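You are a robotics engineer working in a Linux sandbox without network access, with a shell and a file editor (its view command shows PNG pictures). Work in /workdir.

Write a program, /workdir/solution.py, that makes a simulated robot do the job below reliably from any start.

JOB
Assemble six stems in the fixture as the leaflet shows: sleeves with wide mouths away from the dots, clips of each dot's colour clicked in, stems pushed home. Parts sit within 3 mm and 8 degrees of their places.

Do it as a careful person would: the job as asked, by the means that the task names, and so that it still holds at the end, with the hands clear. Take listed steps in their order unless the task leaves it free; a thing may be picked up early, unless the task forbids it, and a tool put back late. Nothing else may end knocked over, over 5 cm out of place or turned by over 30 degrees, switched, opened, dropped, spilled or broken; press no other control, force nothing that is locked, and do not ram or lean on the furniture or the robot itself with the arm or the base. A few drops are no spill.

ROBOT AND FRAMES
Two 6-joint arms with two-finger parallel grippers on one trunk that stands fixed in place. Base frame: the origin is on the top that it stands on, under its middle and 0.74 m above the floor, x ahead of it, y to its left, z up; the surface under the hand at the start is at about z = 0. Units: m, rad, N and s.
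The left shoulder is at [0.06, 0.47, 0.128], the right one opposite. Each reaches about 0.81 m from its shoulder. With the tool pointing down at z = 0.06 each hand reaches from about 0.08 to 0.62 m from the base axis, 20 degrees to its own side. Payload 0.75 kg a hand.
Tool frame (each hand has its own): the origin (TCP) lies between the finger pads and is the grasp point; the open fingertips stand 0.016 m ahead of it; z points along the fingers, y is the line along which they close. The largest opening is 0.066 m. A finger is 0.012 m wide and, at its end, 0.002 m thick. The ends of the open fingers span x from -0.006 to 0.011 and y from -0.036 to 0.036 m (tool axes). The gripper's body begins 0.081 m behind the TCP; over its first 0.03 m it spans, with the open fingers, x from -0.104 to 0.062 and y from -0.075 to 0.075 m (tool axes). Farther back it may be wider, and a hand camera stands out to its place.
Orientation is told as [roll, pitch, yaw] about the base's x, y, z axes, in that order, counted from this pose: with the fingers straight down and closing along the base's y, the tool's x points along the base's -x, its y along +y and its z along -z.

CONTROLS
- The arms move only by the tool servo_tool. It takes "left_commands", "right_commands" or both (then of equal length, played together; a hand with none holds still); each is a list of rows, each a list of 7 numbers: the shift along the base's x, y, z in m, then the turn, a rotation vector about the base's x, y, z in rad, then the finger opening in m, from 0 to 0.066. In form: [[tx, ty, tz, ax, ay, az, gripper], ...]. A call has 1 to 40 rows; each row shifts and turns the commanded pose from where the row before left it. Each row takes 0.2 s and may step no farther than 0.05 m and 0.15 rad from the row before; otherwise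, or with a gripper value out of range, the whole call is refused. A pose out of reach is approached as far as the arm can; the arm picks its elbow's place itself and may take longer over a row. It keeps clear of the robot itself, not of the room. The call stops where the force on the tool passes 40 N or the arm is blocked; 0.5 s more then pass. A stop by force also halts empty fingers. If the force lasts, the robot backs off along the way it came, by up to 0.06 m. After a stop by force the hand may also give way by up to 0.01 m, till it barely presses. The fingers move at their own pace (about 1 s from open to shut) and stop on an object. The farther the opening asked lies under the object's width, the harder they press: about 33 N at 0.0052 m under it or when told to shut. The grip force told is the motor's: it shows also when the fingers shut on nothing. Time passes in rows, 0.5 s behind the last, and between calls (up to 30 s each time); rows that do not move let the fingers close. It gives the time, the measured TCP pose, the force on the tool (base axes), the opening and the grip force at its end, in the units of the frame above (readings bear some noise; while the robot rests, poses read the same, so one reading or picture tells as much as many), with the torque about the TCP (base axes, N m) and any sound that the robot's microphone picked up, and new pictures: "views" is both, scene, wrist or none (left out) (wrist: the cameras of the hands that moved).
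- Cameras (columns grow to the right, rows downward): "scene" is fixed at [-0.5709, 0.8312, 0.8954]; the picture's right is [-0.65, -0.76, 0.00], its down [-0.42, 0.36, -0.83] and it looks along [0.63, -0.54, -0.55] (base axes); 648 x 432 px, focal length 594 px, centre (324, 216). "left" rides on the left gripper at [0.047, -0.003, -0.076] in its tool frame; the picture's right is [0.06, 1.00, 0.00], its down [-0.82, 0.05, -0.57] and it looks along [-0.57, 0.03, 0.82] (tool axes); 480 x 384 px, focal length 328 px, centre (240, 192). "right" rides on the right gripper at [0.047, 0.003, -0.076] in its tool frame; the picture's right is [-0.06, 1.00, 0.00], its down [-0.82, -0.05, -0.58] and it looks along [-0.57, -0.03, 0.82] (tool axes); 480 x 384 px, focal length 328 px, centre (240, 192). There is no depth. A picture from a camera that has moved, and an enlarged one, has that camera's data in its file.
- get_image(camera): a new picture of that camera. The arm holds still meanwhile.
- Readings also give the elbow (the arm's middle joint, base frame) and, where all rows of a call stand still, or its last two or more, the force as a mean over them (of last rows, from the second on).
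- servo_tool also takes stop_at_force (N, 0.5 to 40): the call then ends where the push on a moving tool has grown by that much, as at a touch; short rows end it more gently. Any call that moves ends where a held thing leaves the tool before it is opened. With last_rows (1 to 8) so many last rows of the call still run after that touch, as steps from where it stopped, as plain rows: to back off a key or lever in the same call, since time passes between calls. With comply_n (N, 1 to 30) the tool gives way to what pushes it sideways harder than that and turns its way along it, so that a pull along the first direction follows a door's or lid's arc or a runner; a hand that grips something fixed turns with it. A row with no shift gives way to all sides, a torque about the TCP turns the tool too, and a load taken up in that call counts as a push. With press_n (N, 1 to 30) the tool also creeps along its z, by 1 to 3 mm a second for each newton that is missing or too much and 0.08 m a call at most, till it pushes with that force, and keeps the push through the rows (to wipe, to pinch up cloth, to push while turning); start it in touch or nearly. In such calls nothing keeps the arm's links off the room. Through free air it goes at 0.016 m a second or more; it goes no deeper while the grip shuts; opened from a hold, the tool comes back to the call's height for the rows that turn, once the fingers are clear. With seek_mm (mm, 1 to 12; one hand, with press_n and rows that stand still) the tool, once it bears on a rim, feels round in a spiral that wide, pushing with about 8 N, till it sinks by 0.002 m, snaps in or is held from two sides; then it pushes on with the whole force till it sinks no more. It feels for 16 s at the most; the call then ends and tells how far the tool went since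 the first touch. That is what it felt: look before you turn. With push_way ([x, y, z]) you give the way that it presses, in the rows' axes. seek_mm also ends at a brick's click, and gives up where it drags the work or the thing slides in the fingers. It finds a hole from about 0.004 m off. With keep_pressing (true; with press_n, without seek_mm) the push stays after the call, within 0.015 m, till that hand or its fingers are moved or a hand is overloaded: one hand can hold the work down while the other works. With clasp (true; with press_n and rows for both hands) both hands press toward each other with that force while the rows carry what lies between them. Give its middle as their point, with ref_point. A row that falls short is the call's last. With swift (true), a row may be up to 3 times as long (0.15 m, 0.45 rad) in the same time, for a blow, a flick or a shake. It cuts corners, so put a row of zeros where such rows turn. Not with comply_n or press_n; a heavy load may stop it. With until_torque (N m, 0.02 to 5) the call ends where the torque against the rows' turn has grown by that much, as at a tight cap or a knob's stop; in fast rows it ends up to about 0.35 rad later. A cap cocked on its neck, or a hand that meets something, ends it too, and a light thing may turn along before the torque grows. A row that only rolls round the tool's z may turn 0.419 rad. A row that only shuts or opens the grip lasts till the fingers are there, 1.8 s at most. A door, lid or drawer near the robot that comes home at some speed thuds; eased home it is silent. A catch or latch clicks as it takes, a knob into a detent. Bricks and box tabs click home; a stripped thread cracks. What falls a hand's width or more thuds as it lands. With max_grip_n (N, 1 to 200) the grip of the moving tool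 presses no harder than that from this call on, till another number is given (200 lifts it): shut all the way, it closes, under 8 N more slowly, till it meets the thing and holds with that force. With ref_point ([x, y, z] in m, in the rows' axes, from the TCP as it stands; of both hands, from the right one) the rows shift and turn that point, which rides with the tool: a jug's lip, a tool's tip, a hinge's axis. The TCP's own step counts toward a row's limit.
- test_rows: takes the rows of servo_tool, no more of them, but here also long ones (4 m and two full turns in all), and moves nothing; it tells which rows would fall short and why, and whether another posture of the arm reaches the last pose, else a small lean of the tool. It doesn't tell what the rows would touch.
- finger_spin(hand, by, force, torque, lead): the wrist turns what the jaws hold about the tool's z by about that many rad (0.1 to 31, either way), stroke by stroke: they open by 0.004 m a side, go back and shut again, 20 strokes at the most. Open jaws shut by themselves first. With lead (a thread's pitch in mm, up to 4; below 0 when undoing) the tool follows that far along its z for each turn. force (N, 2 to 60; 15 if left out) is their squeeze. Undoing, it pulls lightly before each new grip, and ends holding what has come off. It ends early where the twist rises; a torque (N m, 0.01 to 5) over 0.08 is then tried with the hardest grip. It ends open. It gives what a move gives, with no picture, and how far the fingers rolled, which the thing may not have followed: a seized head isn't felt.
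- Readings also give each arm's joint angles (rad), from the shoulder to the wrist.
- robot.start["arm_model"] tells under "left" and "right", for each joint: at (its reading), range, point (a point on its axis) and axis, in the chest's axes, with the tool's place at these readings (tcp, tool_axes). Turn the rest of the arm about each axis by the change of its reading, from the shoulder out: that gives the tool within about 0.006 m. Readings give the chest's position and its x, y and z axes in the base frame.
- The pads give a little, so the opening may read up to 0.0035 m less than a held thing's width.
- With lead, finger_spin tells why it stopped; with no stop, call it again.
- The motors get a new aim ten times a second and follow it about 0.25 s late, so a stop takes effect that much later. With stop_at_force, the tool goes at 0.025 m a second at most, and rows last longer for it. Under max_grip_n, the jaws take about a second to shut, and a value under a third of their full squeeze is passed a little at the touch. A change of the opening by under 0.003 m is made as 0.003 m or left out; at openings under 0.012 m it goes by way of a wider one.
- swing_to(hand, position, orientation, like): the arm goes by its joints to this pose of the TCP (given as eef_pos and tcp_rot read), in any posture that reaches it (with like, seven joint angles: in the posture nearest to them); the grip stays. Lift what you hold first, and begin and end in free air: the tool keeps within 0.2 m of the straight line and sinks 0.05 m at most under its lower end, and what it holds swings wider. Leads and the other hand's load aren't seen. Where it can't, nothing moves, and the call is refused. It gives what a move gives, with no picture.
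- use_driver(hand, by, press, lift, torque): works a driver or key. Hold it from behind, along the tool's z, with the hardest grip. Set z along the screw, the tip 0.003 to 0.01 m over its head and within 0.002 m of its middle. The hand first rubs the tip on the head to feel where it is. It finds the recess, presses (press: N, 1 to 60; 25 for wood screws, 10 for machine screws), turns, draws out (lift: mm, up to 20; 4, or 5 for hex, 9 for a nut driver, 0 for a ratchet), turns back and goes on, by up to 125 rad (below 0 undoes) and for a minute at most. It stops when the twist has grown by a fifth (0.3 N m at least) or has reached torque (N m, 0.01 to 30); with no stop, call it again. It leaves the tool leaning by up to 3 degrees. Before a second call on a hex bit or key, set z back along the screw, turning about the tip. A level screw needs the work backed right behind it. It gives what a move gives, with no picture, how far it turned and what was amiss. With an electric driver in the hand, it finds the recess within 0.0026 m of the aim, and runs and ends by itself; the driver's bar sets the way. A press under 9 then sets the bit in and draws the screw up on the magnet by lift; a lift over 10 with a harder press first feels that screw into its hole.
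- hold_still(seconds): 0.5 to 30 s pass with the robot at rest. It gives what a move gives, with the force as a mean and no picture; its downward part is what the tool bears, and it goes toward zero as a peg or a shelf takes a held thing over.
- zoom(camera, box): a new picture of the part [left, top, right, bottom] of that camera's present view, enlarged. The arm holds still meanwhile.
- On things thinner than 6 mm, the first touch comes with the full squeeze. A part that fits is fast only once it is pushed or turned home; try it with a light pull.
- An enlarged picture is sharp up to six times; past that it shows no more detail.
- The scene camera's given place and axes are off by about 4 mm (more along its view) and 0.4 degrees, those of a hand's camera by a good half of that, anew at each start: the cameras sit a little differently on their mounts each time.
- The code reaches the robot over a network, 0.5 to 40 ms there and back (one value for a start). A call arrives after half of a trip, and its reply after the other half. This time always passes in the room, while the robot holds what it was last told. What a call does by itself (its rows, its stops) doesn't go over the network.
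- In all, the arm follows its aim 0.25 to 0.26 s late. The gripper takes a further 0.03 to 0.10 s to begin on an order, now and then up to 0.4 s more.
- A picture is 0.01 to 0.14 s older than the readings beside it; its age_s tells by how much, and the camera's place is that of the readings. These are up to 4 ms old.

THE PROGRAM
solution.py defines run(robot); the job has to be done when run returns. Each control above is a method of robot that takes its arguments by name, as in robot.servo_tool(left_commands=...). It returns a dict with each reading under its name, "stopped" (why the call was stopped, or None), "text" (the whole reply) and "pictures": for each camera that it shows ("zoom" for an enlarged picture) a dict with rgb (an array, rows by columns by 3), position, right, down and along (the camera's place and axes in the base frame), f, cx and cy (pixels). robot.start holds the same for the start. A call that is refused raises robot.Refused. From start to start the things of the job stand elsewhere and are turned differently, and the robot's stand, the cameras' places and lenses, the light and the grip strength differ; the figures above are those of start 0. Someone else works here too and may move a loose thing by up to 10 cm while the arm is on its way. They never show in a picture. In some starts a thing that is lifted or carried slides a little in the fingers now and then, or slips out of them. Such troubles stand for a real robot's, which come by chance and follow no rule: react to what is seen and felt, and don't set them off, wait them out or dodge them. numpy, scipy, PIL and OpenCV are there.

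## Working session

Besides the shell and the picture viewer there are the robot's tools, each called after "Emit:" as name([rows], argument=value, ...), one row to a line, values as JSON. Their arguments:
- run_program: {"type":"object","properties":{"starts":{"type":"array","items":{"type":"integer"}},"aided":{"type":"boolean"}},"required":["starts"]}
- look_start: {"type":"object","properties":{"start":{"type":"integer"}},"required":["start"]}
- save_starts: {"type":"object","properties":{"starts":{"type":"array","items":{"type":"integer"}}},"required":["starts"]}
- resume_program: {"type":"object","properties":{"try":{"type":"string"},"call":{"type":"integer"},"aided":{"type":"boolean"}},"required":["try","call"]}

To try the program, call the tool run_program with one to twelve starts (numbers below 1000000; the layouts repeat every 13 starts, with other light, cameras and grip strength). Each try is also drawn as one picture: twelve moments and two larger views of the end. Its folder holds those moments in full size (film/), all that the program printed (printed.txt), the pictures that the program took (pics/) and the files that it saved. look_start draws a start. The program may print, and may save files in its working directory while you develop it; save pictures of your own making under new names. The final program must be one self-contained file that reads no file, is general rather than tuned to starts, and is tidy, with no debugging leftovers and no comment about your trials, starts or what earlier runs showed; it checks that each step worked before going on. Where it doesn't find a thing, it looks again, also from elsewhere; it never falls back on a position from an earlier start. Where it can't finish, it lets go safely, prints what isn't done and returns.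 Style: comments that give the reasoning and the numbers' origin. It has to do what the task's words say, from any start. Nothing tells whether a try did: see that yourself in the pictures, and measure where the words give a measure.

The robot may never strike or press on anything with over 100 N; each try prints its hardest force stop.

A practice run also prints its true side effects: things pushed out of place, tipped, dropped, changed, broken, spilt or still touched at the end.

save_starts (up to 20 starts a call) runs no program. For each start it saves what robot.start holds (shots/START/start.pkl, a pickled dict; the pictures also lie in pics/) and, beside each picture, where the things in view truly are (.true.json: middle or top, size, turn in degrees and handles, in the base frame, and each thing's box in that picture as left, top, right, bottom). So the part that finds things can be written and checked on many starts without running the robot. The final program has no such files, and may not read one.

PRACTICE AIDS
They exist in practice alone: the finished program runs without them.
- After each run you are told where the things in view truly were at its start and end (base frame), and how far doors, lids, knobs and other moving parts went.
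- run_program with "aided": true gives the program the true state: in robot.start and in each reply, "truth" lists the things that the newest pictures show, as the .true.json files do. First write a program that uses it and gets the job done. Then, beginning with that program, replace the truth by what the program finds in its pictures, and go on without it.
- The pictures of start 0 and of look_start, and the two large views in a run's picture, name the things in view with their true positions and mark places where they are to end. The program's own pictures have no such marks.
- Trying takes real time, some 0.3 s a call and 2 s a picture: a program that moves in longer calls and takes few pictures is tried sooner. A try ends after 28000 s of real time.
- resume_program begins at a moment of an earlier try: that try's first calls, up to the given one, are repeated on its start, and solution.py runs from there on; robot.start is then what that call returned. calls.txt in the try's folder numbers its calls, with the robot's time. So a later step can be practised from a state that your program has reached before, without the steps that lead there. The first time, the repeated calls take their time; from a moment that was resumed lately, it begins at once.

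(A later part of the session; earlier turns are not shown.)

```bash
cd /workdir; awk -F'[][ ]' '{n=$2+0; if (n>=365 && n<=430) print}' runs/083_start319/log.txt | cut -c1-220
```

```text
[365 602s]   r 5 [ 4.4 24.  23. ] g24  -> [ 266.  -301.8   33.4] F [-0.1, -1.9, -3.9] w23.6 
[365 602s]   go (-41.3,-310.7,25.9|-0.2,-45.3,-98.3) off [ 0.2 -1.1 -2.2]
[365 602s]  CHOSE ('green clip', '(-43.0,-326.0,3.5|0.0,0.0,-98.2)', 'right', 1.7, '(0.0,0.0,-2.0|0.0,0.0,180.0)', 'square')
[366 604s]   r 7 [12.6 66.6 60.3] g66  -> [ 280.8 -233.6   96.9] F [-4.1, -6.4, -0.3] w65.7 
[366 604s]   go (-30.6,-245.3,90.0|-0.0,-45.4,-98.9) off [ 2.   1.5 -2.4]
[367 610s]   r 29 [-12.2 -87.2  13.5] g66  -> [ 268.3 -314.7  112.2] F [4.9, 4.7, 0.3] w65.7 
[367 610s]   go (-43.0,-326.0,90.0|0.0,0.0,81.8) off [0.1 2.3 5.7]
[368 610s]    match clip pic368 score 0.68 n 103 d [-0.  -1.  -0.2  0.1  0.  -1.3] wh 1.00 m 0.328 0.18s
[368 610s]    match clip pic368 score 0.31 n 99 d [ 3.1  1.  -0.2 -0.   0.   7.8] wh 1.00 m 0.000537 0.13s
[368 610s]    match clip pic368 score 0.62 n 110 d [-3.   1.2  0.  -0.3 -0.  -0.4] wh 1.00 m 0.00951 0.12s
[368 610s]    match clip pic368 score 0.34 n 101 d [ 3.5 -0.2 -0.2 -0.   0.1 -3.4] wh 1.00 m 0.00749 0.11s
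[368 610s]    match clip pic368 score 0.69 n 92 d [ 0.2  0.9  0.2  0.2 -0.   2.3] wh 1.00 m 0.0799 0.13s
[368 610s]    match clip pic368 score 0.34 n 84 d [ 2.5  4.3  0.  -0.1  0.  13.2] wh 1.00 m 0.00216 0.10s
[368 610s]    match clip pic368 score 0.58 n 97 d [-3.7 -1.1 -0.3 -0.3  0.  -0.3] wh 1.00 m 0.0323 0.11s
[368 610s]    match clip pic368 score 0.42 n 83 d [-3.5  0.6 -0.1 -0.1  0.1 -2. ] wh 1.00 m 0.00258 0.13s
[368 610s]    match clip pic368 score 0.66 n 108 d [ 1.6  0.1  1.2  0.3 -2.6  0. ] wh 1.00 m 0.0346 0.11s
[368 610s]    match clip pic368 score 0.36 n 79 d [  1.4  -0.7  -0.9   0.1 -11.1  -0. ] wh 1.00 m 0.0036 0.04s
[368 610s]    match clip pic368 score 0.72 n 91 d [-1.7  0.4 -1.  -0.1  1.   0. ] wh 1.00 m 0.0401 0.16s
[368 610s]    match clip pic368 score 0.38 n 82 d [-3.6 -0.2 -7.1  0.2 -5.3 -0. ] wh 1.00 m 0.00105 0.10s
[368 610s]    match clip pic368 score 0.66 n 108 d [ 1.6 -0.1 -1.2  0.3  2.6  0. ] wh 1.00 m 0.0345 0.07s
[368 610s]    match clip pic368 score 0.42 n 75 d [ 3.3  0.3  0.2 -0.4  3.7 -0. ] wh 1.00 m 0.000992 0.04s
[368 610s]    match clip pic368 score 0.75 n 100 d [-0.5  0.2  1.  -0.3  0.9 -0.1] wh 1.00 m 0.0315 0.16s
[368 610s]    match clip pic368 score 0.40 n 84 d [ -3.    0.4   5.1  -0.1 -14.3   0.1] wh 1.00 m 0.00184 0.18s
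[368 610s]    match clip pic368 score 0.75 n 100 d [ 0.1 -1.2 -4.4 -2.6 -0.2 -0.9] wh 1.00 m 0.105 0.13s
[368 610s]    match clip pic368 score 0.67 n 115 d [ 0.2 -1.8  1.3 -2.2 -0.2  0.4] wh 1.00 m 0.0413 0.11s
[368 610s]    match clip pic368 score 0.68 n 105 d [-0.   1.2 -1.3  2.9  0.1  0.2] wh 1.00 m 0.0365 0.08s
[368 610s]    match clip pic368 score 0.53 n 95 d [-0.2  1.5  0.1 16.6  0.1  0.1] wh 1.00 m 0.0219 0.09s
[368 610s]    match clip pic368 score 0.69 n 82 d [ 0.1 -1.3  0.5  1.6 -0.2  0.1] wh 1.00 m 0.0652 0.06s
[368 610s]    match clip pic368 score 0.75 n 96 d [-0.1 -3.5 -1.2  1.2 -0.7 -0.1] wh 1.00 m 0.0308 0.05s
[368 610s]    match clip pic368 score 0.62 n 76 d [ 0.4  1.2 -0.1 -2.3 -0.  -0.2] wh 1.00 m 0.065 0.08s
[368 610s]    match clip pic368 score 0.76 n 86 d [ 0.2  3.6  1.2 -0.6 -0.2  0. ] wh 1.00 m 0.0275 0.12s
[368 610s]   located (-44.0,-325.8,3.5|0.1,0.0,-99.5) score 0.68 hand (-42.9,-323.6,95.9|0.7,1.9,81.3)
[369 614s]   r 5 [ -0.6  -4.4 -68.3] g66  -> [ 267.7 -319.5   48.1] F [-0.6, 2.2, 3.1] w65.7 
[369 614s]   go (-44.0,-325.8,31.5|0.0,0.0,80.5) off [-0.3 -0.7 -0.2]
[370 614s]    match clip pic370 score 0.68 n 94 d [ 0.7  0.2 -0.3 -0.3 -0.  -0.3] wh 1.00 m 0.307 0.12s
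[370 614s]   located (-43.9,-326.5,3.5|-0.3,-0.0,-99.8) score 0.68 hand (-44.3,-326.4,31.5|0.4,0.2,80.8)
[371 615s]   r 4 [  0.7  -0.9 -14. ] g24  -> [ 269.  -321.5   33.2] F [1.3, 0.3, 3.7] w24.3 
[371 615s]   go (-43.9,-326.5,17.5|0.0,0.0,80.2) off [ 0.9 -1.3 -1. ]
[372 616s]   r 3 [-1.5  2.3 -6. ] g24  -> [ 267.8 -320.2   27.4] F [1.0, 0.0, 2.2] w24.3 
[372 616s]   go (-43.9,-326.5,10.5|0.0,0.0,80.2) off [-0.4  0.1  0.2]
[373 618s]   r 4 [ 1.4 -1.6 -9.2] g24  -> [ 268.  -320.1   17.7] F [0.6, 1.4, 2.6] w24.3 
[373 618s]   go (-43.9,-326.5,1.5|0.0,0.0,80.2) off [-0.5  0.6 -0.6]
[374 619s]   r 1 [0. 0. 0.] g0 {'max_grip_n': 8} -> [ 267.8 -320.7   16.9] F [2.6, 2.2, 2.7] w10.6 
[375 621s]   r 4 [ 4.1  3.5 21.6] g0  -> [ 266.7 -320.9   32.7] F [0.5, 0.1, -3.7] w10.4 
[375 621s]   go (-44.6,-326.5,16.1|0.3,0.0,80.4) off [-0.9 -0.8 -0.2]
[376 622s]   r 6 [ 0.9  2.4 73.9] g0  -> [ 268.5 -318.4  105.4] F [-0.7, 1.3, -3.4] w10.4 
[376 622s]   go (-43.9,-326.5,90.0|0.0,0.0,80.2) off [ 1.1 -0.2 -1.3]
[377 625s]   r 11 [ 21.5 279.7  -6.8] g0  -> [294.9 -39.4  98.5] F [-4.6, -9.0, -0.8] w10.4 
[377 625s]   go (-21.2,-45.0,86.6|-1.2,0.9,90.1) off [ 4.7 -0.4 -4.7]
[378 625s]    match fix pic378 score 0.85 n 370 d [ 0.1  0.1  0.   0.  -0.  -0.1] wh 0.45 m 268 0.47s
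[378 625s]   located (0.0,0.0,0.0|0.0,0.0,0.0) score 0.85 hand (-16.5,-45.5,81.9|-0.9,1.7,90.1)
[378 625s]    match sleeve pic378 score 0.74 n 169 d [-0.   0.1  0.   0.  -0.  -0.1] wh 0.55 m 91.3 0.21s
[378 625s]   located (-23.5,0.2,42.5|1.2,-0.9,-90.0) score 0.74 hand (-16.5,-45.5,81.9|-0.9,1.7,90.1)
[379 628s]   r 5 [ -7.4  42.6 -12.1] g0  -> [288.7   2.   84.7] F [-4.5, -9.9, -1.2] w10.4 
[379 628s]   go (-23.7,-2.8,69.6|-1.2,0.9,90.0) off [ 0.6 -0.9 -1.7]
[380 629s]   r 3 [ -1.9  -1.6 -10.1] g0  -> [288.6   4.2  79.6] F [0.6, 0.9, 3.0] w10.4 
[380 629s]   go (-23.7,-2.8,62.6|-1.2,0.9,90.0) off [0.5 1.4 0.2]
[381 629s]    match clip pic381 score 0.70 n 55 d [ 0.5 -0.3 -0.1  0.8  1.5  0.1] wh 0.59 m 0.152 0.08s
[381 629s]   held (0.2,-0.0,3.4|0.0,0.0,180.0) -> (-0.4,0.3,3.3|0.8,1.5,-179.9)
[381 629s]    match sleeve pic381 score 0.61 n 160 d [ 0.3  0.   0.  -0.2 -0.   0. ] wh 0.53 m 59.7 0.22s
[381 629s]   located (-23.5,0.1,42.6|1.0,-0.9,-90.0) score 0.61 hand (-23.2,-1.2,62.7|-1.4,0.6,89.9)
[382 630s]   r 4 [1.1 1.2 0.6] g0  -> [287.4   2.4  76. ] F [-5.0, -10.4, -1.0] w10.4 
[382 630s]   go (-23.4,-2.9,58.7|-1.0,1.5,89.9) off [-1.1 -0.5  0.6]
[383 631s]   r 3 [ 1.6  1.5 -0. ] g0  -> [289.5   5.6  76.1] F [1.6, -0.5, 1.3] w10.4 
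[383 631s]   go (-23.4,-2.9,59.3|-1.1,1.5,89.9) off [1. 3. 0.]
[384 632s]   r 3 [-1.6 -3.8 -0.1] g0  -> [288.5   2.5  76. ] F [0.6, 0.7, -0.1] w10.4 
[384 632s]   go (-23.4,-2.9,59.3|-1.1,1.7,89.9) off [ 0.1 -0.4  0. ]
[385 634s]   r 5 [ -1.   -1.6 -12.9] g0  -> [288.1   1.4  71. ] F [3.1, 5.2, 9.9] w10.4 
[385 634s]   go (-23.4,-2.9,51.2|-1.1,1.6,89.9) off [-0.3 -1.5  3.2]
[386 635s]   r 1 [ 1.9  0.2 11.6] g0  -> [287.2  -0.2  71.5] F [-2.6, -4.8, -2.2] w10.4 
[387 636s]   r 1 [0. 0. 0.] g24 {'max_grip_n': 200} -> [288.5   1.8  71.4] F [3.2, 7.0, 1.2] w23.6 
[388 637s]   r 3 [ 0.6  2.5 23.1] g24  -> [288.2   1.1  83.1] F [0.6, 0.1, -3.6] w23.6 
[388 637s]   go (-23.5,-3.5,68.8|-1.3,2.0,90.2) off [ 0.  -1.5 -2.2]
[389 637s]    match sleeve pic389 score 0.66 n 266 d [ 1.  -0.4 -0.   0.2 -0.1 -0.1] wh 0.78 m 115 0.63s
[389 637s]   located (-23.8,-0.6,42.6|1.2,-1.0,-90.1) score 0.66 hand (-23.4,-4.7,66.6|-1.0,2.7,90.0)
[389 637s]    match clip pic389 score 0.72 n 92 d [ 1.7  0.   0.2 -2.   3.7  0.6] wh 1.00 m 0.218 0.22s
[389 637s]    match clip pic389 score 0.59 n 100 d [ 1.  -0.2  0.1 -4.3 -3.2  3.5] wh 1.00 m 0.0454 0.27s
[389 637s]   located (-24.0,-4.9,56.2|-0.7,2.8,-89.5) score 0.72 hand (-23.4,-4.6,66.5|-1.0,2.7,90.0)
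[390 638s]   r 1 [0. 0. 0.] g0 {'max_grip_n': 200} -> [287.9   2.   84.8] F [-0.4, -1.8, -3.0] w0.0 
[391 639s]   r 3 [-0.7 -5.3 -6.5] g0  -> [287.4  -1.1  81.3] F [5.9, 11.4, -0.6] w0.0 
[391 639s]   go (-24.0,-7.4,64.8|-1.0,2.7,90.0) off [-0.2  0.7 -0.1]
[392 641s]   r 4 [ -0.3  -1.7 -18.5] g0  -> [288.2  -1.5  78.4] F [0.0, 1.3, 4.7] w0.0 
[392 641s]   go (-24.0,-7.4,58.8|-1.3,2.3,90.0) off [0.7 0.3 3.1]
[393 642s]   r 1 [-0.7 -1.5 -6.2] g0  -> [288.4  -1.5  78.1] F [3.1, 6.1, 12.4] w0.0 
[393 642s]   lean [-0. -0. -4.] (-23.1,-7.1,61.6|-1.4,2.4,90.1)
[394 642s]   r 1 [-0.7 -1.5 -6.1] g0  -> [288.2  -1.9  78. ] F [1.4, 1.6, 13.0] w0.0 
[394 642s]   lean [-0. -0. -4.] (-23.2,-7.5,61.5|-1.6,2.4,90.2)
[395 643s]   r 1 [-0.7 -1.5 -6.2] g0  -> [288.3  -1.8  77.9] F [0.7, 1.8, 18.2] w0.0 
[395 643s]   lean [-0. -0. -4.] (-23.1,-7.4,61.4|-1.6,2.4,90.2)
[396 644s]   r 1 [-0.7 -1.5 -6.2] g0  -> [288.4  -1.6  77.8] F [1.2, 1.8, 21.7] w0.0 
[396 644s]   lean [-0. -0. -4.] (-23.0,-7.2,61.3|-1.6,2.4,90.2)
[397 644s]   r 1 [-0.7 -1.5 -6.2] g0  -> [288.3  -2.4  77.4] F [-3.0, -7.2, 23.8] w0.0 
[397 644s]   lean [-0. -0. -4.] (-23.1,-8.1,61.0|-1.7,2.6,90.2)
[398 645s]   r 1 [-0.7 -1.5 -6.1] g0  -> [288.3  -2.4  77.3] F [-3.1, -4.7, 29.3] w0.0 
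[398 645s]   lean [-0. -0. -4.] (-23.1,-8.1,60.9|-1.7,2.6,90.2)
[399 646s]   r 1 [-0.7 -1.5 -6.1] g0  -> [288.4  -2.3  77.2] F [-3.2, -3.9, 32.8] w0.0 
[399 646s]   lean [-0. -0. -4.] (-22.9,-8.0,60.8|-1.7,2.6,90.3)
[400 648s]   r 6 [ 7.3 12.8 84.2] g0  -> [288.   -1.7  99. ] F [-0.3, -0.2, -3.7] w0.0 
[400 648s]   go (-22.9,-8.0,85.8|-1.7,2.6,90.3) off [-0.4  0.2 -3.1]
[401 649s]   r 1 [0. 0. 0.] g24 {'max_grip_n': 200} -> [288.6  -0.5 101.8] F [3.4, 6.5, -1.3] w23.9 
[402 649s]    match sleeve pic402 score 0.67 n 274 d [-0.2 -0.   0.2 -1.6  0.   0.2] wh 0.78 m 123 0.38s
[402 649s]   located (-23.8,-0.5,42.6|-0.3,-1.0,-89.9) score 0.67 hand (-22.7,-6.5,85.3|-1.7,2.7,90.4)
[402 649s]    match clip pic402 score 0.79 n 94 d [ 1.8 -0.9 -0.2 -1.4 -4.6 -4.5] wh 1.00 m 0.327 0.12s
[402 649s]    match clip pic402 score 0.78 n 95 d [-2.   0.4 -0.1 -4.2  5.6 -2. ] wh 1.00 m 0.0321 0.12s
[402 649s]   located (-24.5,-4.9,56.0|-1.5,-5.6,-94.4) score 0.79 hand (-22.6,-6.4,85.4|-1.7,2.7,90.4)
[402 649s] MISHAP the clip has not clicked in
[403 650s]   r 3 [0.4 1.3 4.6] g24  -> [288.7  -0.6 106.2] F [-1.2, -1.5, -4.5] w23.9 
[403 650s]   go (-22.7,-6.2,90.0|-1.7,2.7,90.4) off [ 0.2 -0.4 -0.2]
[403 650s]  CHOSE ('green clip', '(-24.5,-4.9,57.0|-1.5,-5.6,-94.4)', 'left', 0.0, '(0.0,0.0,-2.0|0.0,0.0,0.0)', 'square')
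[404 655s]   r 17 [ 118.6 -422.8  104.3] g66  -> [ 407.2 -419.1  224.9] F [-6.5, -0.4, -2.9] w65.7 
[404 655s]   go (87.4,-426.3,198.5|0.1,0.1,0.5) off [2.9 2.  9.3]
[405 659s]   l 17 [-120.2 -430.6 -115.1] g66  -> [285.8  -3.5 101.4] F [-5.3, 11.1, -1.9] w66.1 
[405 659s]   go (-24.5,-4.9,90.0|0.0,0.0,-94.4) off [-2.1  1.  -7.6]
[406 659s]    match clip pic406 score 0.70 n 92 d [  0.    0.4   0.1   7.9 -14.7  -0.5] wh 1.00 m 0.266 1.18s
[406 659s]    match clip pic406 score 0.57 n 83 d [ 2.4  2.  -1.8 12.3 -5.3  4.3] wh 1.00 m 0.0208 0.90s
[406 659s]    match clip pic406 score 0.62 n 91 d [-1.9 -0.2  0.4 -4.4 -9.2 -1.2] wh 1.00 m 0.023 0.58s
[406 659s]    match clip pic406 score 0.56 n 91 d [ 1.9 -2.2 -0.4  0.7 -1.6  3.5] wh 1.00 m 0.0345 0.37s
[406 659s]    match clip pic406 score 0.77 n 78 d [-2.6 -0.4 -0.4  4.7 -7.7 -0.9] wh 1.00 m 0.0521 0.29s
[406 659s]    match clip pic406 score 0.58 n 61 d [ 2.1 -5.2  0.9  5.4 -2.2 -1.9] wh 1.00 m 0.00769 0.49s
[406 659s]    match clip pic406 score 0.73 n 78 d [-0.9  0.1 -0.3  0.4  3.9 -0.8] wh 1.00 m 0.0877 0.20s
[406 659s]    match clip pic406 score 0.59 n 75 d [ 2.1  5.1  0.4 -5.7  2.2 -3.7] wh 1.00 m 0.00602 0.24s
[406 659s]    match clip pic406 score 0.76 n 76 d [-0.6 -1.2  0.1  0.3 -3.  16.2] wh 1.00 m 0.0385 0.38s
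[406 659s]    match clip pic406 score 0.62 n 68 d [ 2.3 -1.  -4.2  1.5  2.3 -1.2] wh 1.00 m 0.00406 0.25s
[406 659s]    match clip pic406 score 0.73 n 81 d [ 2.9 -0.2  2.6 -4.6  1.1  0.2] wh 1.00 m 0.0707 0.48s
[406 659s]    match clip pic406 score 0.53 n 71 d [-1.   0.1  4.3  1.5  5.3  3.3] wh 1.00 m 0.0116 0.52s
[406 659s]    match clip pic406 score 0.77 n 72 d [-2.7  0.5  2.6  4.5 -1.1 -0.8] wh 1.00 m 0.0808 0.77s
[406 659s]    match clip pic406 score 0.61 n 76 d [ 2.4  0.9  4.2  5.6 -7.7  0.1] wh 1.00 m 0.00816 1.03s
[406 659s]    match clip pic406 score 0.70 n 90 d [ 2.3  0.1  0.  -1.3  2.2  2.8] wh 1.00 m 0.0309 1.16s
[406 659s]    match clip pic406 score 0.61 n 69 d [-1.7  0.9 -4.  -1.6 -4.2  5.2] wh 1.00 m 0.0128 0.96s
[406 659s]    match clip pic406 score 0.67 n 98 d [-0.6 -0.2  1.9 -0.1 -8.8  0. ] wh 1.00 m 0.0693 1.48s
[406 659s]    match clip pic406 score 0.56 n 94 d [-0.1  6.5  1.8  9.8  5.4 -4.1] wh 1.00 m 0.0152 1.85s
[406 659s]    match clip pic406 score 0.73 n 79 d [-0.7  0.2 -3.7  0.1 -5.7 -0.5] wh 1.00 m 0.129 1.50s
[406 659s]    match clip pic406 score 0.61 n 107 d [-0.2 -2.3  2.8  7.2 -1.   0.4] wh 1.00 m 0.0235 1.40s
[406 659s]    match clip pic406 score 0.73 n 76 d [-0.3  0.5 -2.8 -8.1 13.1  0.4] wh 1.00 m 0.0907 0.62s
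[406 659s]    match clip pic406 score 0.77 n 86 d [ 0.3  2.2 -0.2  2.2 -1.6  2.3] wh 1.00 m 0.0938 0.68s
[406 659s]    match clip pic406 score 0.63 n 87 d [ -0.   -0.8   1.1 -11.   -4.1  -2.3] wh 1.00 m 0.0528 0.26s
[406 659s]    match clip pic406 score 0.77 n 84 d [ 0.4 -1.6  0.3  2.8  1.2  2.6] wh 1.00 m 0.0994 0.44s
[406 659s]   located (-24.2,-5.3,56.9|8.1,-14.6,-95.9) score 0.70 hand (-26.6,-3.9,82.2|-1.5,0.1,-94.6)
[407 667s]   l 4 [ 3.2 -2.6 15. ] g66  -> [290.5  -5.6 103.5] F [-0.6, 0.3, -3.5] w66.1 
[407 667s]   go (-24.2,-5.3,84.9|0.0,0.0,-95.9) off [ 2.8 -0.9 -0.4]
[408 667s]    match clip pic408 score 0.76 n 103 d [ 0.4 -0.6  0.  -9.5  0.1  1. ] wh 1.00 m 0.307 0.23s
[408 667s]   located (-24.7,-5.6,56.9|-1.6,-14.5,-94.8) score 0.76 hand (-21.4,-6.2,84.4|-0.1,-0.2,-95.7)
[409 669s]   l 4 [ -5.    3.8 -18.4] g24  -> [287.8  -4.6  90.5] F [6.2, -11.6, 0.4] w24.3 
[409 669s]   go (-24.7,-5.6,70.9|0.0,0.0,-94.8) off [0.7 0.5 0.7]
[410 670s]   l 3 [ -1.4  -0.1 -18.9] g24  -> [286.3  -4.7  83.3] F [1.5, -1.7, 2.7] w24.3 
[410 670s]   go (-24.7,-5.6,63.9|0.0,0.0,-94.8) off [-1.   0.3  0.4]
[411 671s]   l 3 [ 1.  -0.4 -9.4] g24  -> [287.   -5.5  75.6] F [0.2, -1.0, 2.7] w24.3 
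[411 671s]   go (-24.7,-5.6,54.9|0.0,0.0,-94.8) off [-0.3 -0.4  1.7]
[412 673s]   l 3 [ 0.4  0.5 -1.8] g24  -> [286.5  -4.7  72.2] F [2.0, -2.1, 2.1] w24.3 
[412 673s]   go (-24.7,-5.6,54.9|0.1,-0.1,-94.8) off [-0.9  0.4 -1.7]
[413 674s]   l 3 [ 2.6 -4.   6.4] g24  -> [287.1  -5.4  74.9] F [-5.7, 11.5, -1.1] w24.3 
[413 674s]   go (-24.7,-5.6,54.9|0.2,-0.2,-94.8) off [-0.2 -0.3  1.1]
[414 675s]   l 1 [0. 0. 0.] g0 {'max_grip_n': 8} -> [287.8  -6.4  74.7] F [-1.7, 3.9, 0.0] w10.6 
[415 677s]   l 4 [ 0.4 -1.1 25.9] g0  -> [287.4  -6.1  85.4] F [-0.2, 0.5, -5.1] w10.6 
[415 677s]   go (-24.2,-6.9,71.7|0.2,-0.1,-94.7) off [-0.4  0.4 -5.3]
[416 678s]   l 4 [-0.8  0.8 23.6] g0  -> [286.8  -6.8 110. ] F [0.1, 0.1, -5.3] w10.6 
[416 678s]   go (-24.7,-5.6,90.0|0.0,0.0,-94.8) off [-0.3 -1.9  1. ]
[417 680s]   l 5 [  7.7  40.8 -17.4] g0  -> [291.8  31.5 107.6] F [-6.2, 11.3, -2.7] w10.6 
[417 680s]   go (-18.8,35.5,88.6|-0.4,13.5,-90.0) off [-1.1 -1.3  2.3]
[418 680s]    match fix pic418 score 0.85 n 358 d [ 0.3  0.1 -0.5 -0.  -0.   0. ] wh 0.46 m 259 0.40s
[418 680s]   located (0.0,0.0,0.0|0.0,0.0,0.0) score 0.85 hand (-20.2,34.1,91.5|-0.4,13.2,-90.7)
[418 680s]    match sleeve pic418 score 0.71 n 212 d [ 0.3  0.1  0.2  1.7  0.4 -0. ] wh 0.64 m 106 0.10s
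[418 680s]   located (-23.7,-0.7,42.7|1.3,-0.6,-90.0) score 0.71 hand (-20.1,34.2,91.4|-0.4,13.2,-90.7)
[419 682s]   l 5 [ -7.  -40.5 -19.8] g0  -> [288.9  -6.8  86.6] F [-6.9, 15.5, -2.4] w10.6 
[419 682s]   go (-23.9,-4.6,71.7|1.3,13.8,-89.6) off [ 0.6  0.4 -1.3]
[420 683s]   l 3 [-1.   0.3  2.7] g0  -> [289.6  -7.4  78.5] F [7.7, -17.7, 0.6] w10.6 
[420 683s]   go (-23.9,-4.6,64.7|1.3,13.8,-89.6) off [ 1.5 -0.3 -2.4]
[421 683s]    match clip pic421 score 0.67 n 73 d [-0.1 -0.3 -0.2  0.3 -4.8 -0.4] wh 0.71 m 0.0282 0.08s
[421 683s]   held (-1.3,0.0,1.2|-0.0,-14.4,-0.0) -> (-1.3,-0.3,0.9|0.4,-19.2,-0.4)
[421 683s]    match sleeve pic421 score 0.74 n 137 d [ 0.3 -0.2 -0.4 -0.4  0.2 -0.1] wh 0.46 m 73.5 0.19s
[421 683s]   located (-23.8,-0.9,42.7|0.9,-0.4,-90.0) score 0.74 hand (-22.4,-4.6,62.6|1.6,13.8,-89.5)
[422 684s]   l 4 [ -0.2  -2.  -10.7] g0  -> [287.2  -9.   79. ] F [-6.2, 15.5, -1.7] w10.6 
[422 684s]   go (-23.7,-5.1,60.8|0.8,17.6,-89.4) off [-2.  -0.3  2.7]
[423 686s]   l 3 [ 1.3  1.6 -8.1] g0  -> [288.8  -8.4  71.9] F [-1.7, 1.8, 2.2] w10.6 
[423 686s]   go (-23.7,-5.1,59.8|1.1,17.8,-89.4) off [-0.1  0.4 -3.2]
[424 687s]   l 3 [ 0.7 -1.6  6.1] g0  -> [288.9  -9.4  75.5] F [-0.3, 1.7, 0.4] w10.6 
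[424 687s]   go (-23.7,-5.1,59.8|1.3,18.1,-89.4) off [-0.1 -0.7  0.3]
[425 688s]   l 4 [0.  0.7 1.6] g0  -> [289.4  -8.2  74.5] F [-3.6, 11.6, -2.0] w10.4 
[425 688s]   go (-23.7,-5.1,53.3|1.2,18.2,-89.4) off [0.6 0.5 5.9]
[426 689s]   l 1 [1.6 1.  1.9] g0  -> [289.6  -8.6  74.9] F [2.0, -2.6, 0.2] w10.4 
[427 690s]   l 1 [0. 0. 0.] g24 {'max_grip_n': 200} -> [289.9  -9.   74.9] F [3.4, -7.2, 0.6] w23.6 
[427 690s] MISHAP the left arm can't reach
[428 692s]   l 4 [-14.8  12.9  35.6] g24  -> [278.8   4.3 105. ] F [5.7, -12.5, 0.9] w23.6 
[428 692s]   go (-35.0,8.9,90.0|1.8,17.6,-89.1) off [ 1.8 -1.2 -0.4]
[428 692s]  CHOSE ('green clip', '(-120.8,-354.9,20.0|0.0,0.0,-96.1)', 'right', 2.3, '(2.3,-0.0,0.3|0.0,28.0,180.0)', 'SHUNT')
[429 696s]   l 17 [130.3 422.7 108.5] g66  -> [403.5 423.7 226.7] F [-6.5, 1.3, -4.1] w66.1 
[429 696s]   go (85.1,426.5,199.7|0.0,0.0,0.2) off [ 1.7 -1.9  9.7]
[430 700s]   r 16 [-221.6  113.3 -125.8] g66  -> [ 188.4 -307.8  104.4] F [0.7, 0.6, 1.9] w65.7 
[430 700s]   go (-117.1,-320.4,90.0|0.0,28.0,83.9) off [-1.5 -0.8  4.1]
```

```bash
cd /workdir; ls runs/083_start319/o | tr '\n' ' ' | cut -c1-1500; echo; cat tmp/mont.py; cat dev/p4_arm.py 2>/dev/null || ls dev
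```

```text
10.jpg 10.pkl 105.jpg 105.pkl 108.jpg 108.pkl 115.jpg 115.pkl 12.jpg 12.pkl 128.jpg 128.pkl 130.jpg 130.pkl 14.jpg 14.pkl 144.jpg 144.pkl 148.jpg 148.pkl 16.jpg 16.pkl 176.jpg 176.pkl 179.jpg 179.pkl 18.jpg 18.pkl 181.jpg 181.pkl 189.jpg 189.pkl 19.jpg 19.pkl 20.jpg 20.pkl 200.jpg 200.pkl 202.jpg 202.pkl 204.jpg 204.pkl 21.jpg 21.pkl 212.jpg 212.pkl 22.jpg 22.pkl 223.jpg 223.pkl 225.jpg 225.pkl 227.jpg 227.pkl 23.jpg 23.pkl 237.jpg 237.pkl 24.jpg 24.pkl 248.jpg 248.pkl 250.jpg 250.pkl 252.jpg 252.pkl 26.jpg 26.pkl 262.jpg 262.pkl 272.jpg 272.pkl 274.jpg 274.pkl 276.jpg 276.pkl 28.jpg 28.pkl 293.jpg 293.pkl 295.jpg 295.pkl 3.jpg 3.pkl 30.jpg 30.pkl 304.jpg 304.pkl 31.jpg 31.pkl 315.jpg 315.pkl 317.jpg 317.pkl 319.jpg 319.pkl 32.jpg 32.pkl 327.jpg 327.pkl 33.jpg 33.pkl 330.jpg 330.pkl 337.jpg 337.pkl 34.jpg 34.pkl 347.jpg 347.pkl 349.jpg 349.pkl 35.jpg 35.pkl 351.jpg 351.pkl 36.jpg 36.pkl 368.jpg 368.pkl 370.jpg 370.pkl 378.jpg 378.pkl 381.jpg 381.pkl 389.jpg 389.pkl 39.jpg 39.pkl 4.jpg 4.pkl 40.jpg 40.pkl 402.jpg 402.pkl 406.jpg 406.pkl 408.jpg 408.pkl 41.jpg 41.pkl 418.jpg 418.pkl 42.jpg 42.pkl 421.jpg 421.pkl 431.jpg 431.pkl 433.jpg 433.pkl 44.jpg 44.pkl 45.jpg 45.pkl 450.jpg 450.pkl 452.jpg 452.pkl 46.jpg 46.pkl 460.jpg 460.pkl 463.jpg 463.pkl 469.jpg 469.pkl 47.jpg 47.pkl 473.jpg 473.pkl 475.jpg 475.pkl 484.jpg 484.pkl 487.jpg 487.pkl 497.jpg 497.pkl 50.jpg 50.pkl 501.jpg 501.pkl 502.jpg 502.pkl 504.jpg 504.pkl 513.jpg 513.pkl 515.jpg 515.pkl 52.jpg 52.pkl 523.jpg 523.pkl 

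import sys, cv2, numpy as np, glob
run, cols, sc = sys.argv[1], int(sys.argv[2]), float(sys.argv[3])
ims = []
for n in sys.argv[4:]:
    f = glob.glob(f'/workdir/runs/{run}/pics/{int(n):03d}_*.png')[0]
    im = cv2.resize(cv2.convertScaleAbs(cv2.imread(f), alpha=1.25), (int(480 * sc), int(384 * sc)), interpolation=cv2.INTER_AREA if sc < 1 else cv2.INTER_CUBIC)
    cv2.putText(im, n, (4, 16), 0, 0.55, (0, 255, 255), 2); ims.append(im)
while len(ims) % cols: ims.append(ims[0] * 0)
cv2.imwrite('/workdir/tmp/a.png', np.vstack([np.hstack(ims[i:i + cols]) for i in range(0, len(ims), cols)]))

# ----------------------------------------------------------------------------- the arms
# The hand's frame has the tool's axes, with its origin between the fingertips.

FINGERTIPS = shift(3.8, 0, 16)
MOUNTS = {      # the cameras in the hand's frame, from the robot's description
    "left": shift(43.2, -2.76, -91.5) @ turn(*np.array([-28.1, -26.43, 83.63]) * DEG),
    "right": shift(43.2, 2.76, -91.5) @ turn(*np.array([-26.86, -28.55, 90.23]) * DEG)}
JOINTS = [0, 1, 3, 4, 5, 6]     # of the seven readings; the third is a dummy
GIRTH = np.array([94, 50, 44, 38, 32, 26])      # radii round the forearm, from the elbow's housing on
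SWING = (-1.13, 1.33)           # rad; beyond these test_rows says that the arm would meet the body

GAINS = np.array([80, 230, 230, 50, 50, 26]) * 1e3   # N mm / rad; the joints' stiffness
SLACK = np.array([4, 12, 8, 1.5, 3, 4]) * 1e-3      # rad; most of each joint's dead band, the arm stretched out

# The readings are off by several degrees and millimetres. A Kalman filter learns why from
# every picture of a known thing. Its parts, with their standard deviations beforehand:
OFFSETS, SAG, WRIST, STAND, LOCAL = slice(0, 6), slice(6, 8), slice(8, 14), slice(14, 20), slice(20, 26)
DOUBT = np.r_[np.array([1.5, 1, 1, 2.5, 2.5, 2.5]) * DEG,    # each joint's zero
              np.array([1.0, 1.0]) * DEG,                    # shoulder and elbow at full stretch
              spread(2, 2, 2, 1, 1, 1),                      # the hand on its wrist
              spread(1, 1, 2, 0.1, 0.1, 0.1),                # the arm's base in the world
              spread(0.6, 0.6, 0.8, 0.15, 0.15, 0.15)]       # the rest, which varies with posture

ENOUGH = 0.45       # a thing that is there scores 0.55 or more, a chance fit under 0.4

Sighting = namedtuple("Sighting", "pose in_camera score whole merit state doubt")


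class Mishap(Exception):
    """A step did not go as planned; it may be tried again."""


def hand_pose(x=0.0, y=0.0, z=0.0, yaw=0.0, pitch=0.0, roll=0.0):
    """Fingers down, the camera looking along `yaw`; a positive pitch tips its view down."""
    return shift(x, y, z) @ turn(z=yaw) @ turn(y=pitch) @ turn(x=roll) @ pose(DOWN)


def split(step, pace):
    """A twist as rows of at most `pace` mm; none if it is next to nothing."""
    count = int(np.ceil(max(norm(step[:3]) / pace, norm(step[3:]) / 0.1) - 1e-3))
    return [step / max(count, 1)] * count


def dead_bands(J):
    """For the posture with this Jacobian. Friction grows with the weight's lever: 220 mm from
    the shoulder it is two thirds of that at 470 mm."""
    return SLACK * min(1, 1 / 3 + abs(J[2, 1]) / 700)


class Arm:
    def __init__(self, robot, side):
        self.robot, self.side = robot, side
        model, chest = robot.start["arm_model"][side], np.array(robot.start["chest position"])
        self.axes = np.array([np.array(model["axis"][j]) / norm(model["axis"][j]) for j in JOINTS])
        self.pivots = (np.array(model["point"])[JOINTS] + chest) * 1000
        self.limits = np.vstack([np.add(SWING, (-0.03, 0.03)), np.array(model["range"])[JOINTS[1:]]])
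        self.home_q = np.array(model["at"])[JOINTS]
        self.home = axes_pose(model["tool_axes"], (np.array(model["tcp"]) + chest) * 1000)
        self.wrist = apply(inv(self.home @ FINGERTIPS), self.pivots[4])     # in the hand's frame
        self.mount = MOUNTS[side]
        self.lens = None                    # any whole picture of this camera
        self.base = np.eye(4)               # the robot's base frame in the world
        self.state, self.doubt = np.zeros(26), np.diag(DOUBT ** 2)
        self.opening = 66.0                 # as last ordered
        self.q = self.home_q
        self.lead = np.zeros(6)             # how far each joint's aim is ahead of the joint
        self.load = None                    # the part between the fingers,
        self.held = self.grasp = None       # its pose in the hand's frame, how it was taken,
        self.troubles = 0                   # and the mishaps since
        self.sounds = ""
        self.balked = False                 # whether the last move was cut short by the robot's body
        self.bad_poses = []                 # of the hand, where something went wrong
        self._note(robot.start)
        self.origin = self.hand             # where the last move began

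    # ---- where the hand is

    def _note(self, reply):
        side = self.side
        q = np.array(reply[side + "_joint angles"])[JOINTS]
        # What the model can't explain fades over about half a radian of joint travel.
        keep = np.ones(26)
        keep[LOCAL] = np.exp(-norm(q - self.q) / 0.6)
        self.state = self.state * keep
        self.doubt = self.doubt * np.outer(keep, keep) + np.diag((1 - keep ** 2) * DOUBT ** 2)
        self.q = q
        R = Rotation.from_euler("xyz", reply[side + "_tcp_rot"]).as_matrix() @ DOWN
        # The pose is read more finely than the joints, so the difference is carried along.
        self.finer = gap(self._chain(q)[0], pose(R, np.array(reply[side + "_eef_pos"]) * 1000))
        self.width = reply[side + "_gripper_width"] * 1000
        self.force = self.base[:3, :3] @ reply[side + "_force"]

    def _chain(self, q):
        """The tool's pose in the base frame for these joint angles, and its Jacobian."""
        R, p, axes, pivots = np.eye(3), np.zeros(3), [], []
        for axis, pivot, angle in zip(self.axes, self.pivots, q - self.home_q):
            axes.append(R @ axis)
            pivots.append(R @ pivot + p)
            R = R @ cv2.Rodrigues(axis * angle)[0]
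            p = pivots[-1] - R @ pivot
        tool = pose(R, p) @ self.home
        return tool, np.vstack([np.cross(axes, tool[:3, 3] - pivots).T, np.transpose(axes)])

    def _true(self, q, state):
        """The hand's pose in the world when the joints read q."""
        bent = q + state[OFFSETS]
        bent[1:3] -= state[SAG] * self._chain(q)[1][2, 1:3] / 600      # by the weight's lever
        tool = nudge(self._chain(bent)[0], self.finer)
        return nudge(untwist(state[STAND]) @ self.base @ tool @ FINGERTIPS @ untwist(state[WRIST]), state[LOCAL])

    @property
    def hand(self):
        return self._true(self.q, self.state)

    @property
    def camera(self):
        return self.hand @ self.mount

    def forearm(self, q):
        """Points along it in the world, from the elbow (60 mm ahead of the shoulder and 300 mm
        above it when that joint reads 0) to the wrist."""
        swing = pose(None, self.pivots[1]) @ turn(z=q[0] * self.axes[0, 2])
        elbow = apply(swing @ turn(y=q[1]), (60, 0, 300))
        wrist = apply(self._chain(q)[0] @ FINGERTIPS, self.wrist)
        return apply(self.base, np.linspace(elbow, wrist, len(GIRTH)))

    def cramped(self, q):
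        """Whether the controls would stop short of this posture. They keep the roots of the
        fingers about 105 mm from the front of the arm's own turret."""
        turret = apply(shift(*self.pivots[0, :2]) @ turn(z=q[0] * self.axes[0, 2]), (39, 0, 76))
        roots = apply(self._chain(q)[0] @ FINGERTIPS, [(-4, -39, -75), (-4, 39, -75)])
        return np.linalg.norm(roots - turret, axis=1).min() < 108

    def anchor(self, base, loose):
        """Move the world's origin: the robot's base frame lies at this pose in it, this surely."""
        self.base = base
        self.doubt[STAND, STAND] += np.diag(loose ** 2)

    def joints_for(self, hand, q=None):
        """The joint readings that put the hand at this pose, or None. The search starts at q,
        or else with the elbow up and the wrist's last joint in mid range."""
        if q is None:
            here = apply(inv(self.base) @ hand, self.wrist) - self.pivots[1]
            q = np.array([np.arctan2(here[1], here[0]) * self.axes[0, 2], 0.3, 1.5, 0, 1.35, 0])
            if not SWING[0] - 0.15 < q[0] < SWING[1] + 0.15:
                return None
            q[5] = twist(inv(self._true(q, self.state)) @ hand)[5] * np.sign(self.axes[5] @ self.home[:3, 2])
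        for _ in range(25):
            error = gap(inv(self.base) @ self._true(q, self.state) @ inv(FINGERTIPS), inv(self.base) @ hand @ inv(FINGERTIPS))
            if norm(error[:3]) < 0.03 and norm(error[3:]) < 2e-4:
                q = np.r_[q[:5], np.angle(np.exp(1j * q[5]))]
                return q if (q > self.limits[:, 0]).all() and (q < self.limits[:, 1]).all() else None
            step = np.linalg.solve(self._chain(q + self.state[OFFSETS])[1], error)
            q = q + step / max(1, np.abs(step).max() / 0.4)
            if q[2] < 0.1:      # the elbow is straight: out of reach
                return None
        return None

    # ---- looking

    def picture(self, point=None):
        """The camera's whole view, or enlarged about a point as if that were 100 mm away."""
        if point is None:
            picture = Picture(self.robot.get_image(camera=self.side)["pictures"][self.side])
        else:
            point = apply(inv(self.camera), point)
            half = self.lens.size / 2 / np.clip(point[2] / 100, 1.1, 5)
            middle = np.clip(self.lens.project(point), half, self.lens.size - half)
            box = [int(round(edge)) for edge in (*(middle - half), *(middle + half))]
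            picture = Picture(self.robot.zoom(camera=self.side, box=box)["pictures"]["zoom"])
        for polygon in finger_shadows(self.width):
            picture.cover(apply(inv(self.mount), polygon))
        return picture

    def find_mount(self):
        """The camera sits a little differently each time; the open fingers show how."""
        picture = self.lens = Picture(self.robot.get_image(camera=self.side)["pictures"][self.side])
        match = Match(picture, finger_shape(self.width), inv(MOUNTS[self.side]),
                      np.diag(spread(2.5, 2, 3, 0.3, 0.3, 0.3) ** 2))
        if match.score > 0.6:
            self.mount = inv(match.pose)
        return match.score > 0.6

    def sight(self, picture, shape, guess, loose, blockers=(), rest=np.eye(4)):
        """Match a thing near the guess (a pose in the world; `loose` is its spread), from
        which it stands off by `rest`. The difference is shared between the thing and the
        filter, by how unsure each is."""
        def seen(x):
            return inv(self._true(self.q, self.state + x[:26]) @ self.mount) @ guess @ untwist(x[26:]) @ rest
        expected = seen(np.zeros(32))
        slopes = np.array([twist(inv(expected) @ seen(d)) for d in np.eye(32) * 1e-4]).T / 1e-4
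        doubt = block_diag(self.doubt, np.diag(loose ** 2))
        joint = slopes @ doubt @ slopes.T + np.diag(spread(0.1, 0.1, 0.1, 0.03, 0.03, 0.03) ** 2)
        view = inv(self.camera)
        match = Match(picture, shape, expected, joint, [(s, view @ T) for s, T in blockers])
        gain, x = doubt @ slopes.T @ np.linalg.inv(joint), np.zeros(32)
        for _ in range(3):
            x = gain @ (twist(inv(seen(x)) @ match.pose) + slopes @ x)
        shrink = match.information @ np.linalg.inv(np.eye(6) + joint @ match.information)
        return Sighting(guess @ untwist(x[26:]) @ rest, match.pose, match.score * (match.seen >= 25), match.whole,
                        max(match.merit, 0), self.state + x[:26], (doubt - doubt @ slopes.T @ shrink @ slopes @ doubt)[:26, :26])

    def believe(self, sighting):
        """The thing's pose in the world, or None. If it is there, the filter learns from it."""
        if sighting.score < ENOUGH:
            return None
        self.state, self.doubt = sighting.state, sighting.doubt
        self.base, self.state[STAND] = untwist(self.state[STAND]) @ self.base, 0
        return sighting.pose

    def locate(self, picture, shape, guesses, loose, blockers=()):
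        return self.believe(max((self.sight(picture, shape, guess, loose, blockers) for guess in guesses), key=lambda s: s.merit))

    def locate_held(self, picture, shape, guess, loose, slides):
        """The same for a thing between the fingers; poses are in the hand's frame. It pivots about
        the pads. It is taken to have slid down or tipped `slides` times as far if that fits clearly better."""
        lever = np.eye(6)
        lever[:3, 3:] = np.cross(inv(guess)[:3, 3] * (1, 0, 0), np.eye(3)).T
        matches = {s: Match(picture, shape, inv(self.mount) @ guess, lever @ np.diag((loose * (1, 1, s, 1, s, 1)) ** 2) @ lever.T)
                   for s in {1, slides}}
        match = matches[slides if matches[slides].merit > 1.1 * matches[1].merit else 1]
        return self.mount @ match.pose if match.score >= ENOUGH - 0.05 and match.seen >= 20 else None

    def follow_tip(self, picture):
        """A stem may have tipped in the fingers, which shows at its far end alone. So raise its
        model about the pads until the top of the tip leaves the stem's colour, which at this
        grazing angle pales to that of wood."""
        pads = shift(inv(self.held)[0, 3])
        for pitch in np.arange(15, -20, -0.2) * DEG:
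            held = self.held @ pads @ turn(y=pitch) @ inv(pads)
            top = apply(inv(self.mount) @ held, [(106.5, y, 4.3) for y in (-2, 0, 2)])
            if picture.share("orange", top) + picture.share("wood", top) == 0:
                return held
        return self.held

    def lifted(self, place, rise):
        """This pose moved along the camera's line of sight until it lies so much higher."""
        ray = self.camera[:3, 3] - place[:3, 3]
        return shift(*ray * rise / ray[2]) @ place

    def aimed(self, hand, point):
        """This pose slid sideways until the point shows just short of the fingertips, in the
        part of the picture that the fingers leave free (5 to 25 degrees off the hand's z)."""
        eye, ray = apply(hand, self.mount[:3, 3]), hand[:3, :3] @ (-np.tan(17 * DEG), 0, 1)
        return shift(*(point - eye - ray * (point[2] - eye[2]) / ray[2])) @ hand

    # ---- moving

    def along(self, start, goal):
        """Hand poses and joints about every 40 mm or 0.25 rad of the way that `go` takes."""
        q0, q1 = self.joints_for(start), self.joints_for(goal)
        if q0 is None or q1 is None:
            yield goal, None
            return
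        count, q = int(max(norm(gap(start, goal)[:3]) / 40, np.abs(q1 - q0).max() / 0.25)) + 1, q0
        for t in np.arange(1, count + 1) / count:
            hand = pose(self._true(q0 + t * (q1 - q0), self.state)[:3, :3], start[:3, 3] + t * gap(start, goal)[:3])
            q = self.joints_for(hand, q)
            yield hand, q

    def _steps(self, q0, q1, pace):
        """A straight line for the tool, turned as the joints would turn it, so that the
        wrist goes round the way that it can. `pace` is in mm a row."""
        first, last = self._chain(q0)[0], self._chain(q1)[0]
        count = int(max(norm(last[:3, 3] - first[:3, 3]) / pace, np.abs(q1 - q0).max() / 0.2)) + 1
        while True:
            path = [pose(self._chain(q0 + t * (q1 - q0))[0][:3, :3], first[:3, 3] + t * (last[:3, 3] - first[:3, 3]))
                    for t in np.linspace(0, 1, count + 1)]
            steps = np.array([gap(a, b) for a, b in zip(path, path[1:])])
            if np.linalg.norm(steps[:, 3:], axis=1).max() < 0.14:       # the controls allow 0.15
                return steps
            count += 1 + count // 10

    def _send(self, steps, **options):
        """Play these steps. What the joints don't follow of them is kept in mind as lead."""
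        rows = [[*map(float, step[:3] / 1000), *map(float, step[3:]), self.opening / 1000] for step in steps]
        self.lead = self.lead + np.linalg.solve(self._chain(self.q)[1], sum(steps, np.zeros(6)))
        for i in range(0, len(rows), 40):
            before = self.q
            reply = self.robot.servo_tool(**{self.side + "_commands": rows[i:i + 40]}, views="none", **options)
            self._note(reply)
            self.sounds += str(reply.get("heard") or "")
            self.lead -= self.q - before
            self.balked = "out of reach" in reply["text"]
            if self.balked:
                self.lead = np.clip(self.lead, -SLACK, SLACK)
            if reply["stopped"]:
                self.lead = np.zeros(6)
                self.check_grip()
                raise Mishap(f"the {self.side} arm was stopped")

    def go(self, hand, pace=45.0, touching=False):
        """Move by the difference between where the hand is and this pose. A joint that turns
        back first gets its dead band on top, or the hand would swerve by several mm. In free
        air, what is then still missing is put down to gravity; in touch it is strain, which
        the next move takes off again."""
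        before, self.origin = self.q, self.hand
        q = self.joints_for(hand, before if norm(gap(self.hand, hand)[3:]) < 0.5 else None)
        if q is None:
            raise Mishap(f"the {self.side} arm can't reach")
        steps = self._steps(before, q, pace)
        first, last = self._chain(before)[1], self._chain(q)[1]
        going, ending = (np.linalg.solve(J, step) * len(steps) for J, step in ((first, steps[0]), (last, steps[-1])))
        slack = dead_bands(last)
        early = np.where(np.abs(going) > 0.002, np.sign(going) * slack, np.clip(self.lead, -slack, slack))
        late = np.where(np.abs(ending) > 0.02, np.sign(ending) * slack, early)
        # The arm trails its rows and a picture may be 0.14 s old, so still rows let it come to rest.
        still = np.zeros((1 + (pace > 20), 6))
        self._send([*split(first @ (early - self.lead), 25), *steps, *split(last @ (late - early), 25), *still])
        self.lead = q + late - self.q
        if self.balked or not (touching or self.resting):
            self.lead = np.where(np.abs(self.q - before) > 0.005, late, np.clip(self.lead, -slack, slack))
        if norm(gap(self.hand, hand)[:3]) > (5 if self.balked and pace < 20 else 30):
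            raise Mishap(f"the {self.side} arm did not get there")

    def relax(self):
        """Take off all strain, lest the hand spring aside when the fingers open."""
        self._send(split(self._chain(self.q)[1] @ -self.lead, 25))

    def sink(self, hand, pace=4.0, touching=False):
        """A short, nearly vertical move. The wrist takes out the level error by tilting the hand
        a fraction of a degree, so that the big joints with their wide dead bands need not turn back."""
        now, upright = apply(self.hand, self.wrist), apply(hand, self.wrist)
        tilt = np.cross(upright - hand[:3, 3], (now - upright) * (1, 1, 0)) / norm(self.wrist) ** 2
        self.go(nudge(hand, np.r_[0, 0, 0, tilt * min(1, 1.2 * DEG / (norm(tilt) + 1e-9))]), pace, touching)

    def settle(self, hand, within, tries=4):
        """Soft joints with friction stop a millimetre or so off, so go again until the hand is
        close enough. `within` holds the tolerances across the table and in height. False if
        it comes to rest on something instead."""
        for _ in range(tries):
            error = gap(self.hand, hand)
            if self.resting or (norm(error[:2]) < within[0] and abs(error[2]) < within[1]):
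                break
            # A height that is good enough is left alone.
            self.sink(shift(z=-error[2] * (abs(error[2]) < within[1])) @ hand, 8)
        free = not self.resting
        if not free:
            self.relax()
        return free

    def feel(self, way, distance, step=3.0):
        """Advance in steps until the hand touches, and take the last push back. Friction alone
        makes for up to 3 mm of lag or 4 N, but only a touch makes for both, once a first step
        has taken up the joints' dead bands."""
        self.go(shift(*way * 2) @ self.hand, 8)
        start, force, ordered = self.hand[:3, 3], self.force, 0.0
        while ordered < distance:
            self._send([np.r_[self.base[:3, :3].T @ way * step, 0, 0, 0]])
            ordered += step
            lag = ordered - (self.hand[:3, 3] - start) @ way
            if lag + (force - self.force) @ way / 2 > 5:
                return self._send([np.r_[self.base[:3, :3].T @ way * -lag, 0, 0, 0]])

    def lean(self, force):
        """Push with this much more force, until the next `go`. The arm is five times softer
        sideways than outwards, so each joint is wound up by its own share of the load."""
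        tool, J = self._chain(self.q)
        force = self.base[:3, :3].T @ force
        lever = (tool @ FINGERTIPS)[:3, 3] - tool[:3, 3]
        wind = J.T @ np.r_[force, np.cross(lever, force)] / GAINS
        if force[2] < -1:
            # A shoulder that has been lifting must cross its dead band, or the elbow alone would push, and sideways.
            wind[1] += max(dead_bands(J)[1] - self.lead[1], 0)
        self._send(split(J @ wind, 8))

    def grip(self, opening, squeeze=200):
        """Open or shut. A row that only changes the grip lasts until the fingers are there."""
        self.opening = float(opening)
        self._send(np.zeros((1, 6)), max_grip_n=squeeze)

    def take(self, part, held, grasp):
        self.load, self.held, self.grasp, self.troubles = part, held, grasp, 0

    @property
    def holding(self):
        return self.width > 4       # half of the thinnest part

    @property
    def resting(self):
        return self.force[2] > 8    # in free air, friction reads as 6 N upwards at most

    def check_grip(self):
        if self.load and not self.holding:
            raise Mishap(f"the {self.load.kind.name} has slipped out")
```

```bash
cd /workdir; grep "MISHAP\|STEP\|CHOSE" runs/083_start323/log.txt | head -60
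```

```text
[68 175s] STEP sleeve 0 real 556s
[68 175s]  CHOSE ('sleeve', '(-202.4,-127.5,12.5|0.0,0.0,-170.5)', 'right', 2.6, '(7.1,0.0,-3.5|0.0,-30.0,0.0)', 'SHUNT')
[89 218s]  CHOSE ('sleeve', '(-155.1,-150.3,12.5|0.0,0.0,-170.4)', 'right', 3.1, '(1.6,0.0,-6.0|0.0,0.0,0.0)', 'square')
[112 254s] MISHAP the right arm did not get there
[113 255s] MISHAP the right arm did not get there
[114 256s]  CHOSE ('sleeve', '(109.2,-493.9,12.5|0.0,0.0,13.7)', 'right', 0.3, '(-3.9,0.0,-3.5|0.0,30.0,0.0)', 'square')
[143 304s] MISHAP the sleeve is caught on the posts
[146 308s] MISHAP the sleeve has turned in the fingers
[157 322s]  CHOSE ('sleeve', '(-191.2,-143.5,12.5|0.0,0.0,-60.1)', 'right', 0.5, '(-1.4,0.0,-4.6|0.0,16.0,0.0)', 'square')
[190 368s] MISHAP the sleeve is caught on the posts
[209 396s] MISHAP the sleeve is caught on the posts
[220 411s]  CHOSE ('sleeve', '(-190.8,-134.0,12.5|0.0,0.0,-60.0)', 'right', 0.0, '(-2.7,0.0,-4.0|0.0,-23.0,180.0)', 'square')
[249 458s] MISHAP the sleeve is caught on the posts
[268 486s] MISHAP the sleeve is caught on the posts
[277 501s]  CHOSE ('sleeve', '(-120.3,-146.4,12.5|0.0,0.0,-0.4)', 'right', 0.0, '(1.6,0.0,-6.0|0.0,0.0,180.0)', 'square')
[306 544s] MISHAP the sleeve is caught on the posts
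[309 548s] MISHAP the sleeve has turned in the fingers
[318 562s]  CHOSE ('sleeve', '(-117.0,-146.2,12.5|0.0,0.0,-179.7)', 'right', 1.9, '(0.1,0.0,-5.3|0.0,-8.0,180.0)', 'square')
[349 606s] MISHAP the sleeve is caught on the posts
[352 610s] MISHAP the sleeve has turned in the fingers
[352 610s] MISHAP bay 1 can't be finished
```

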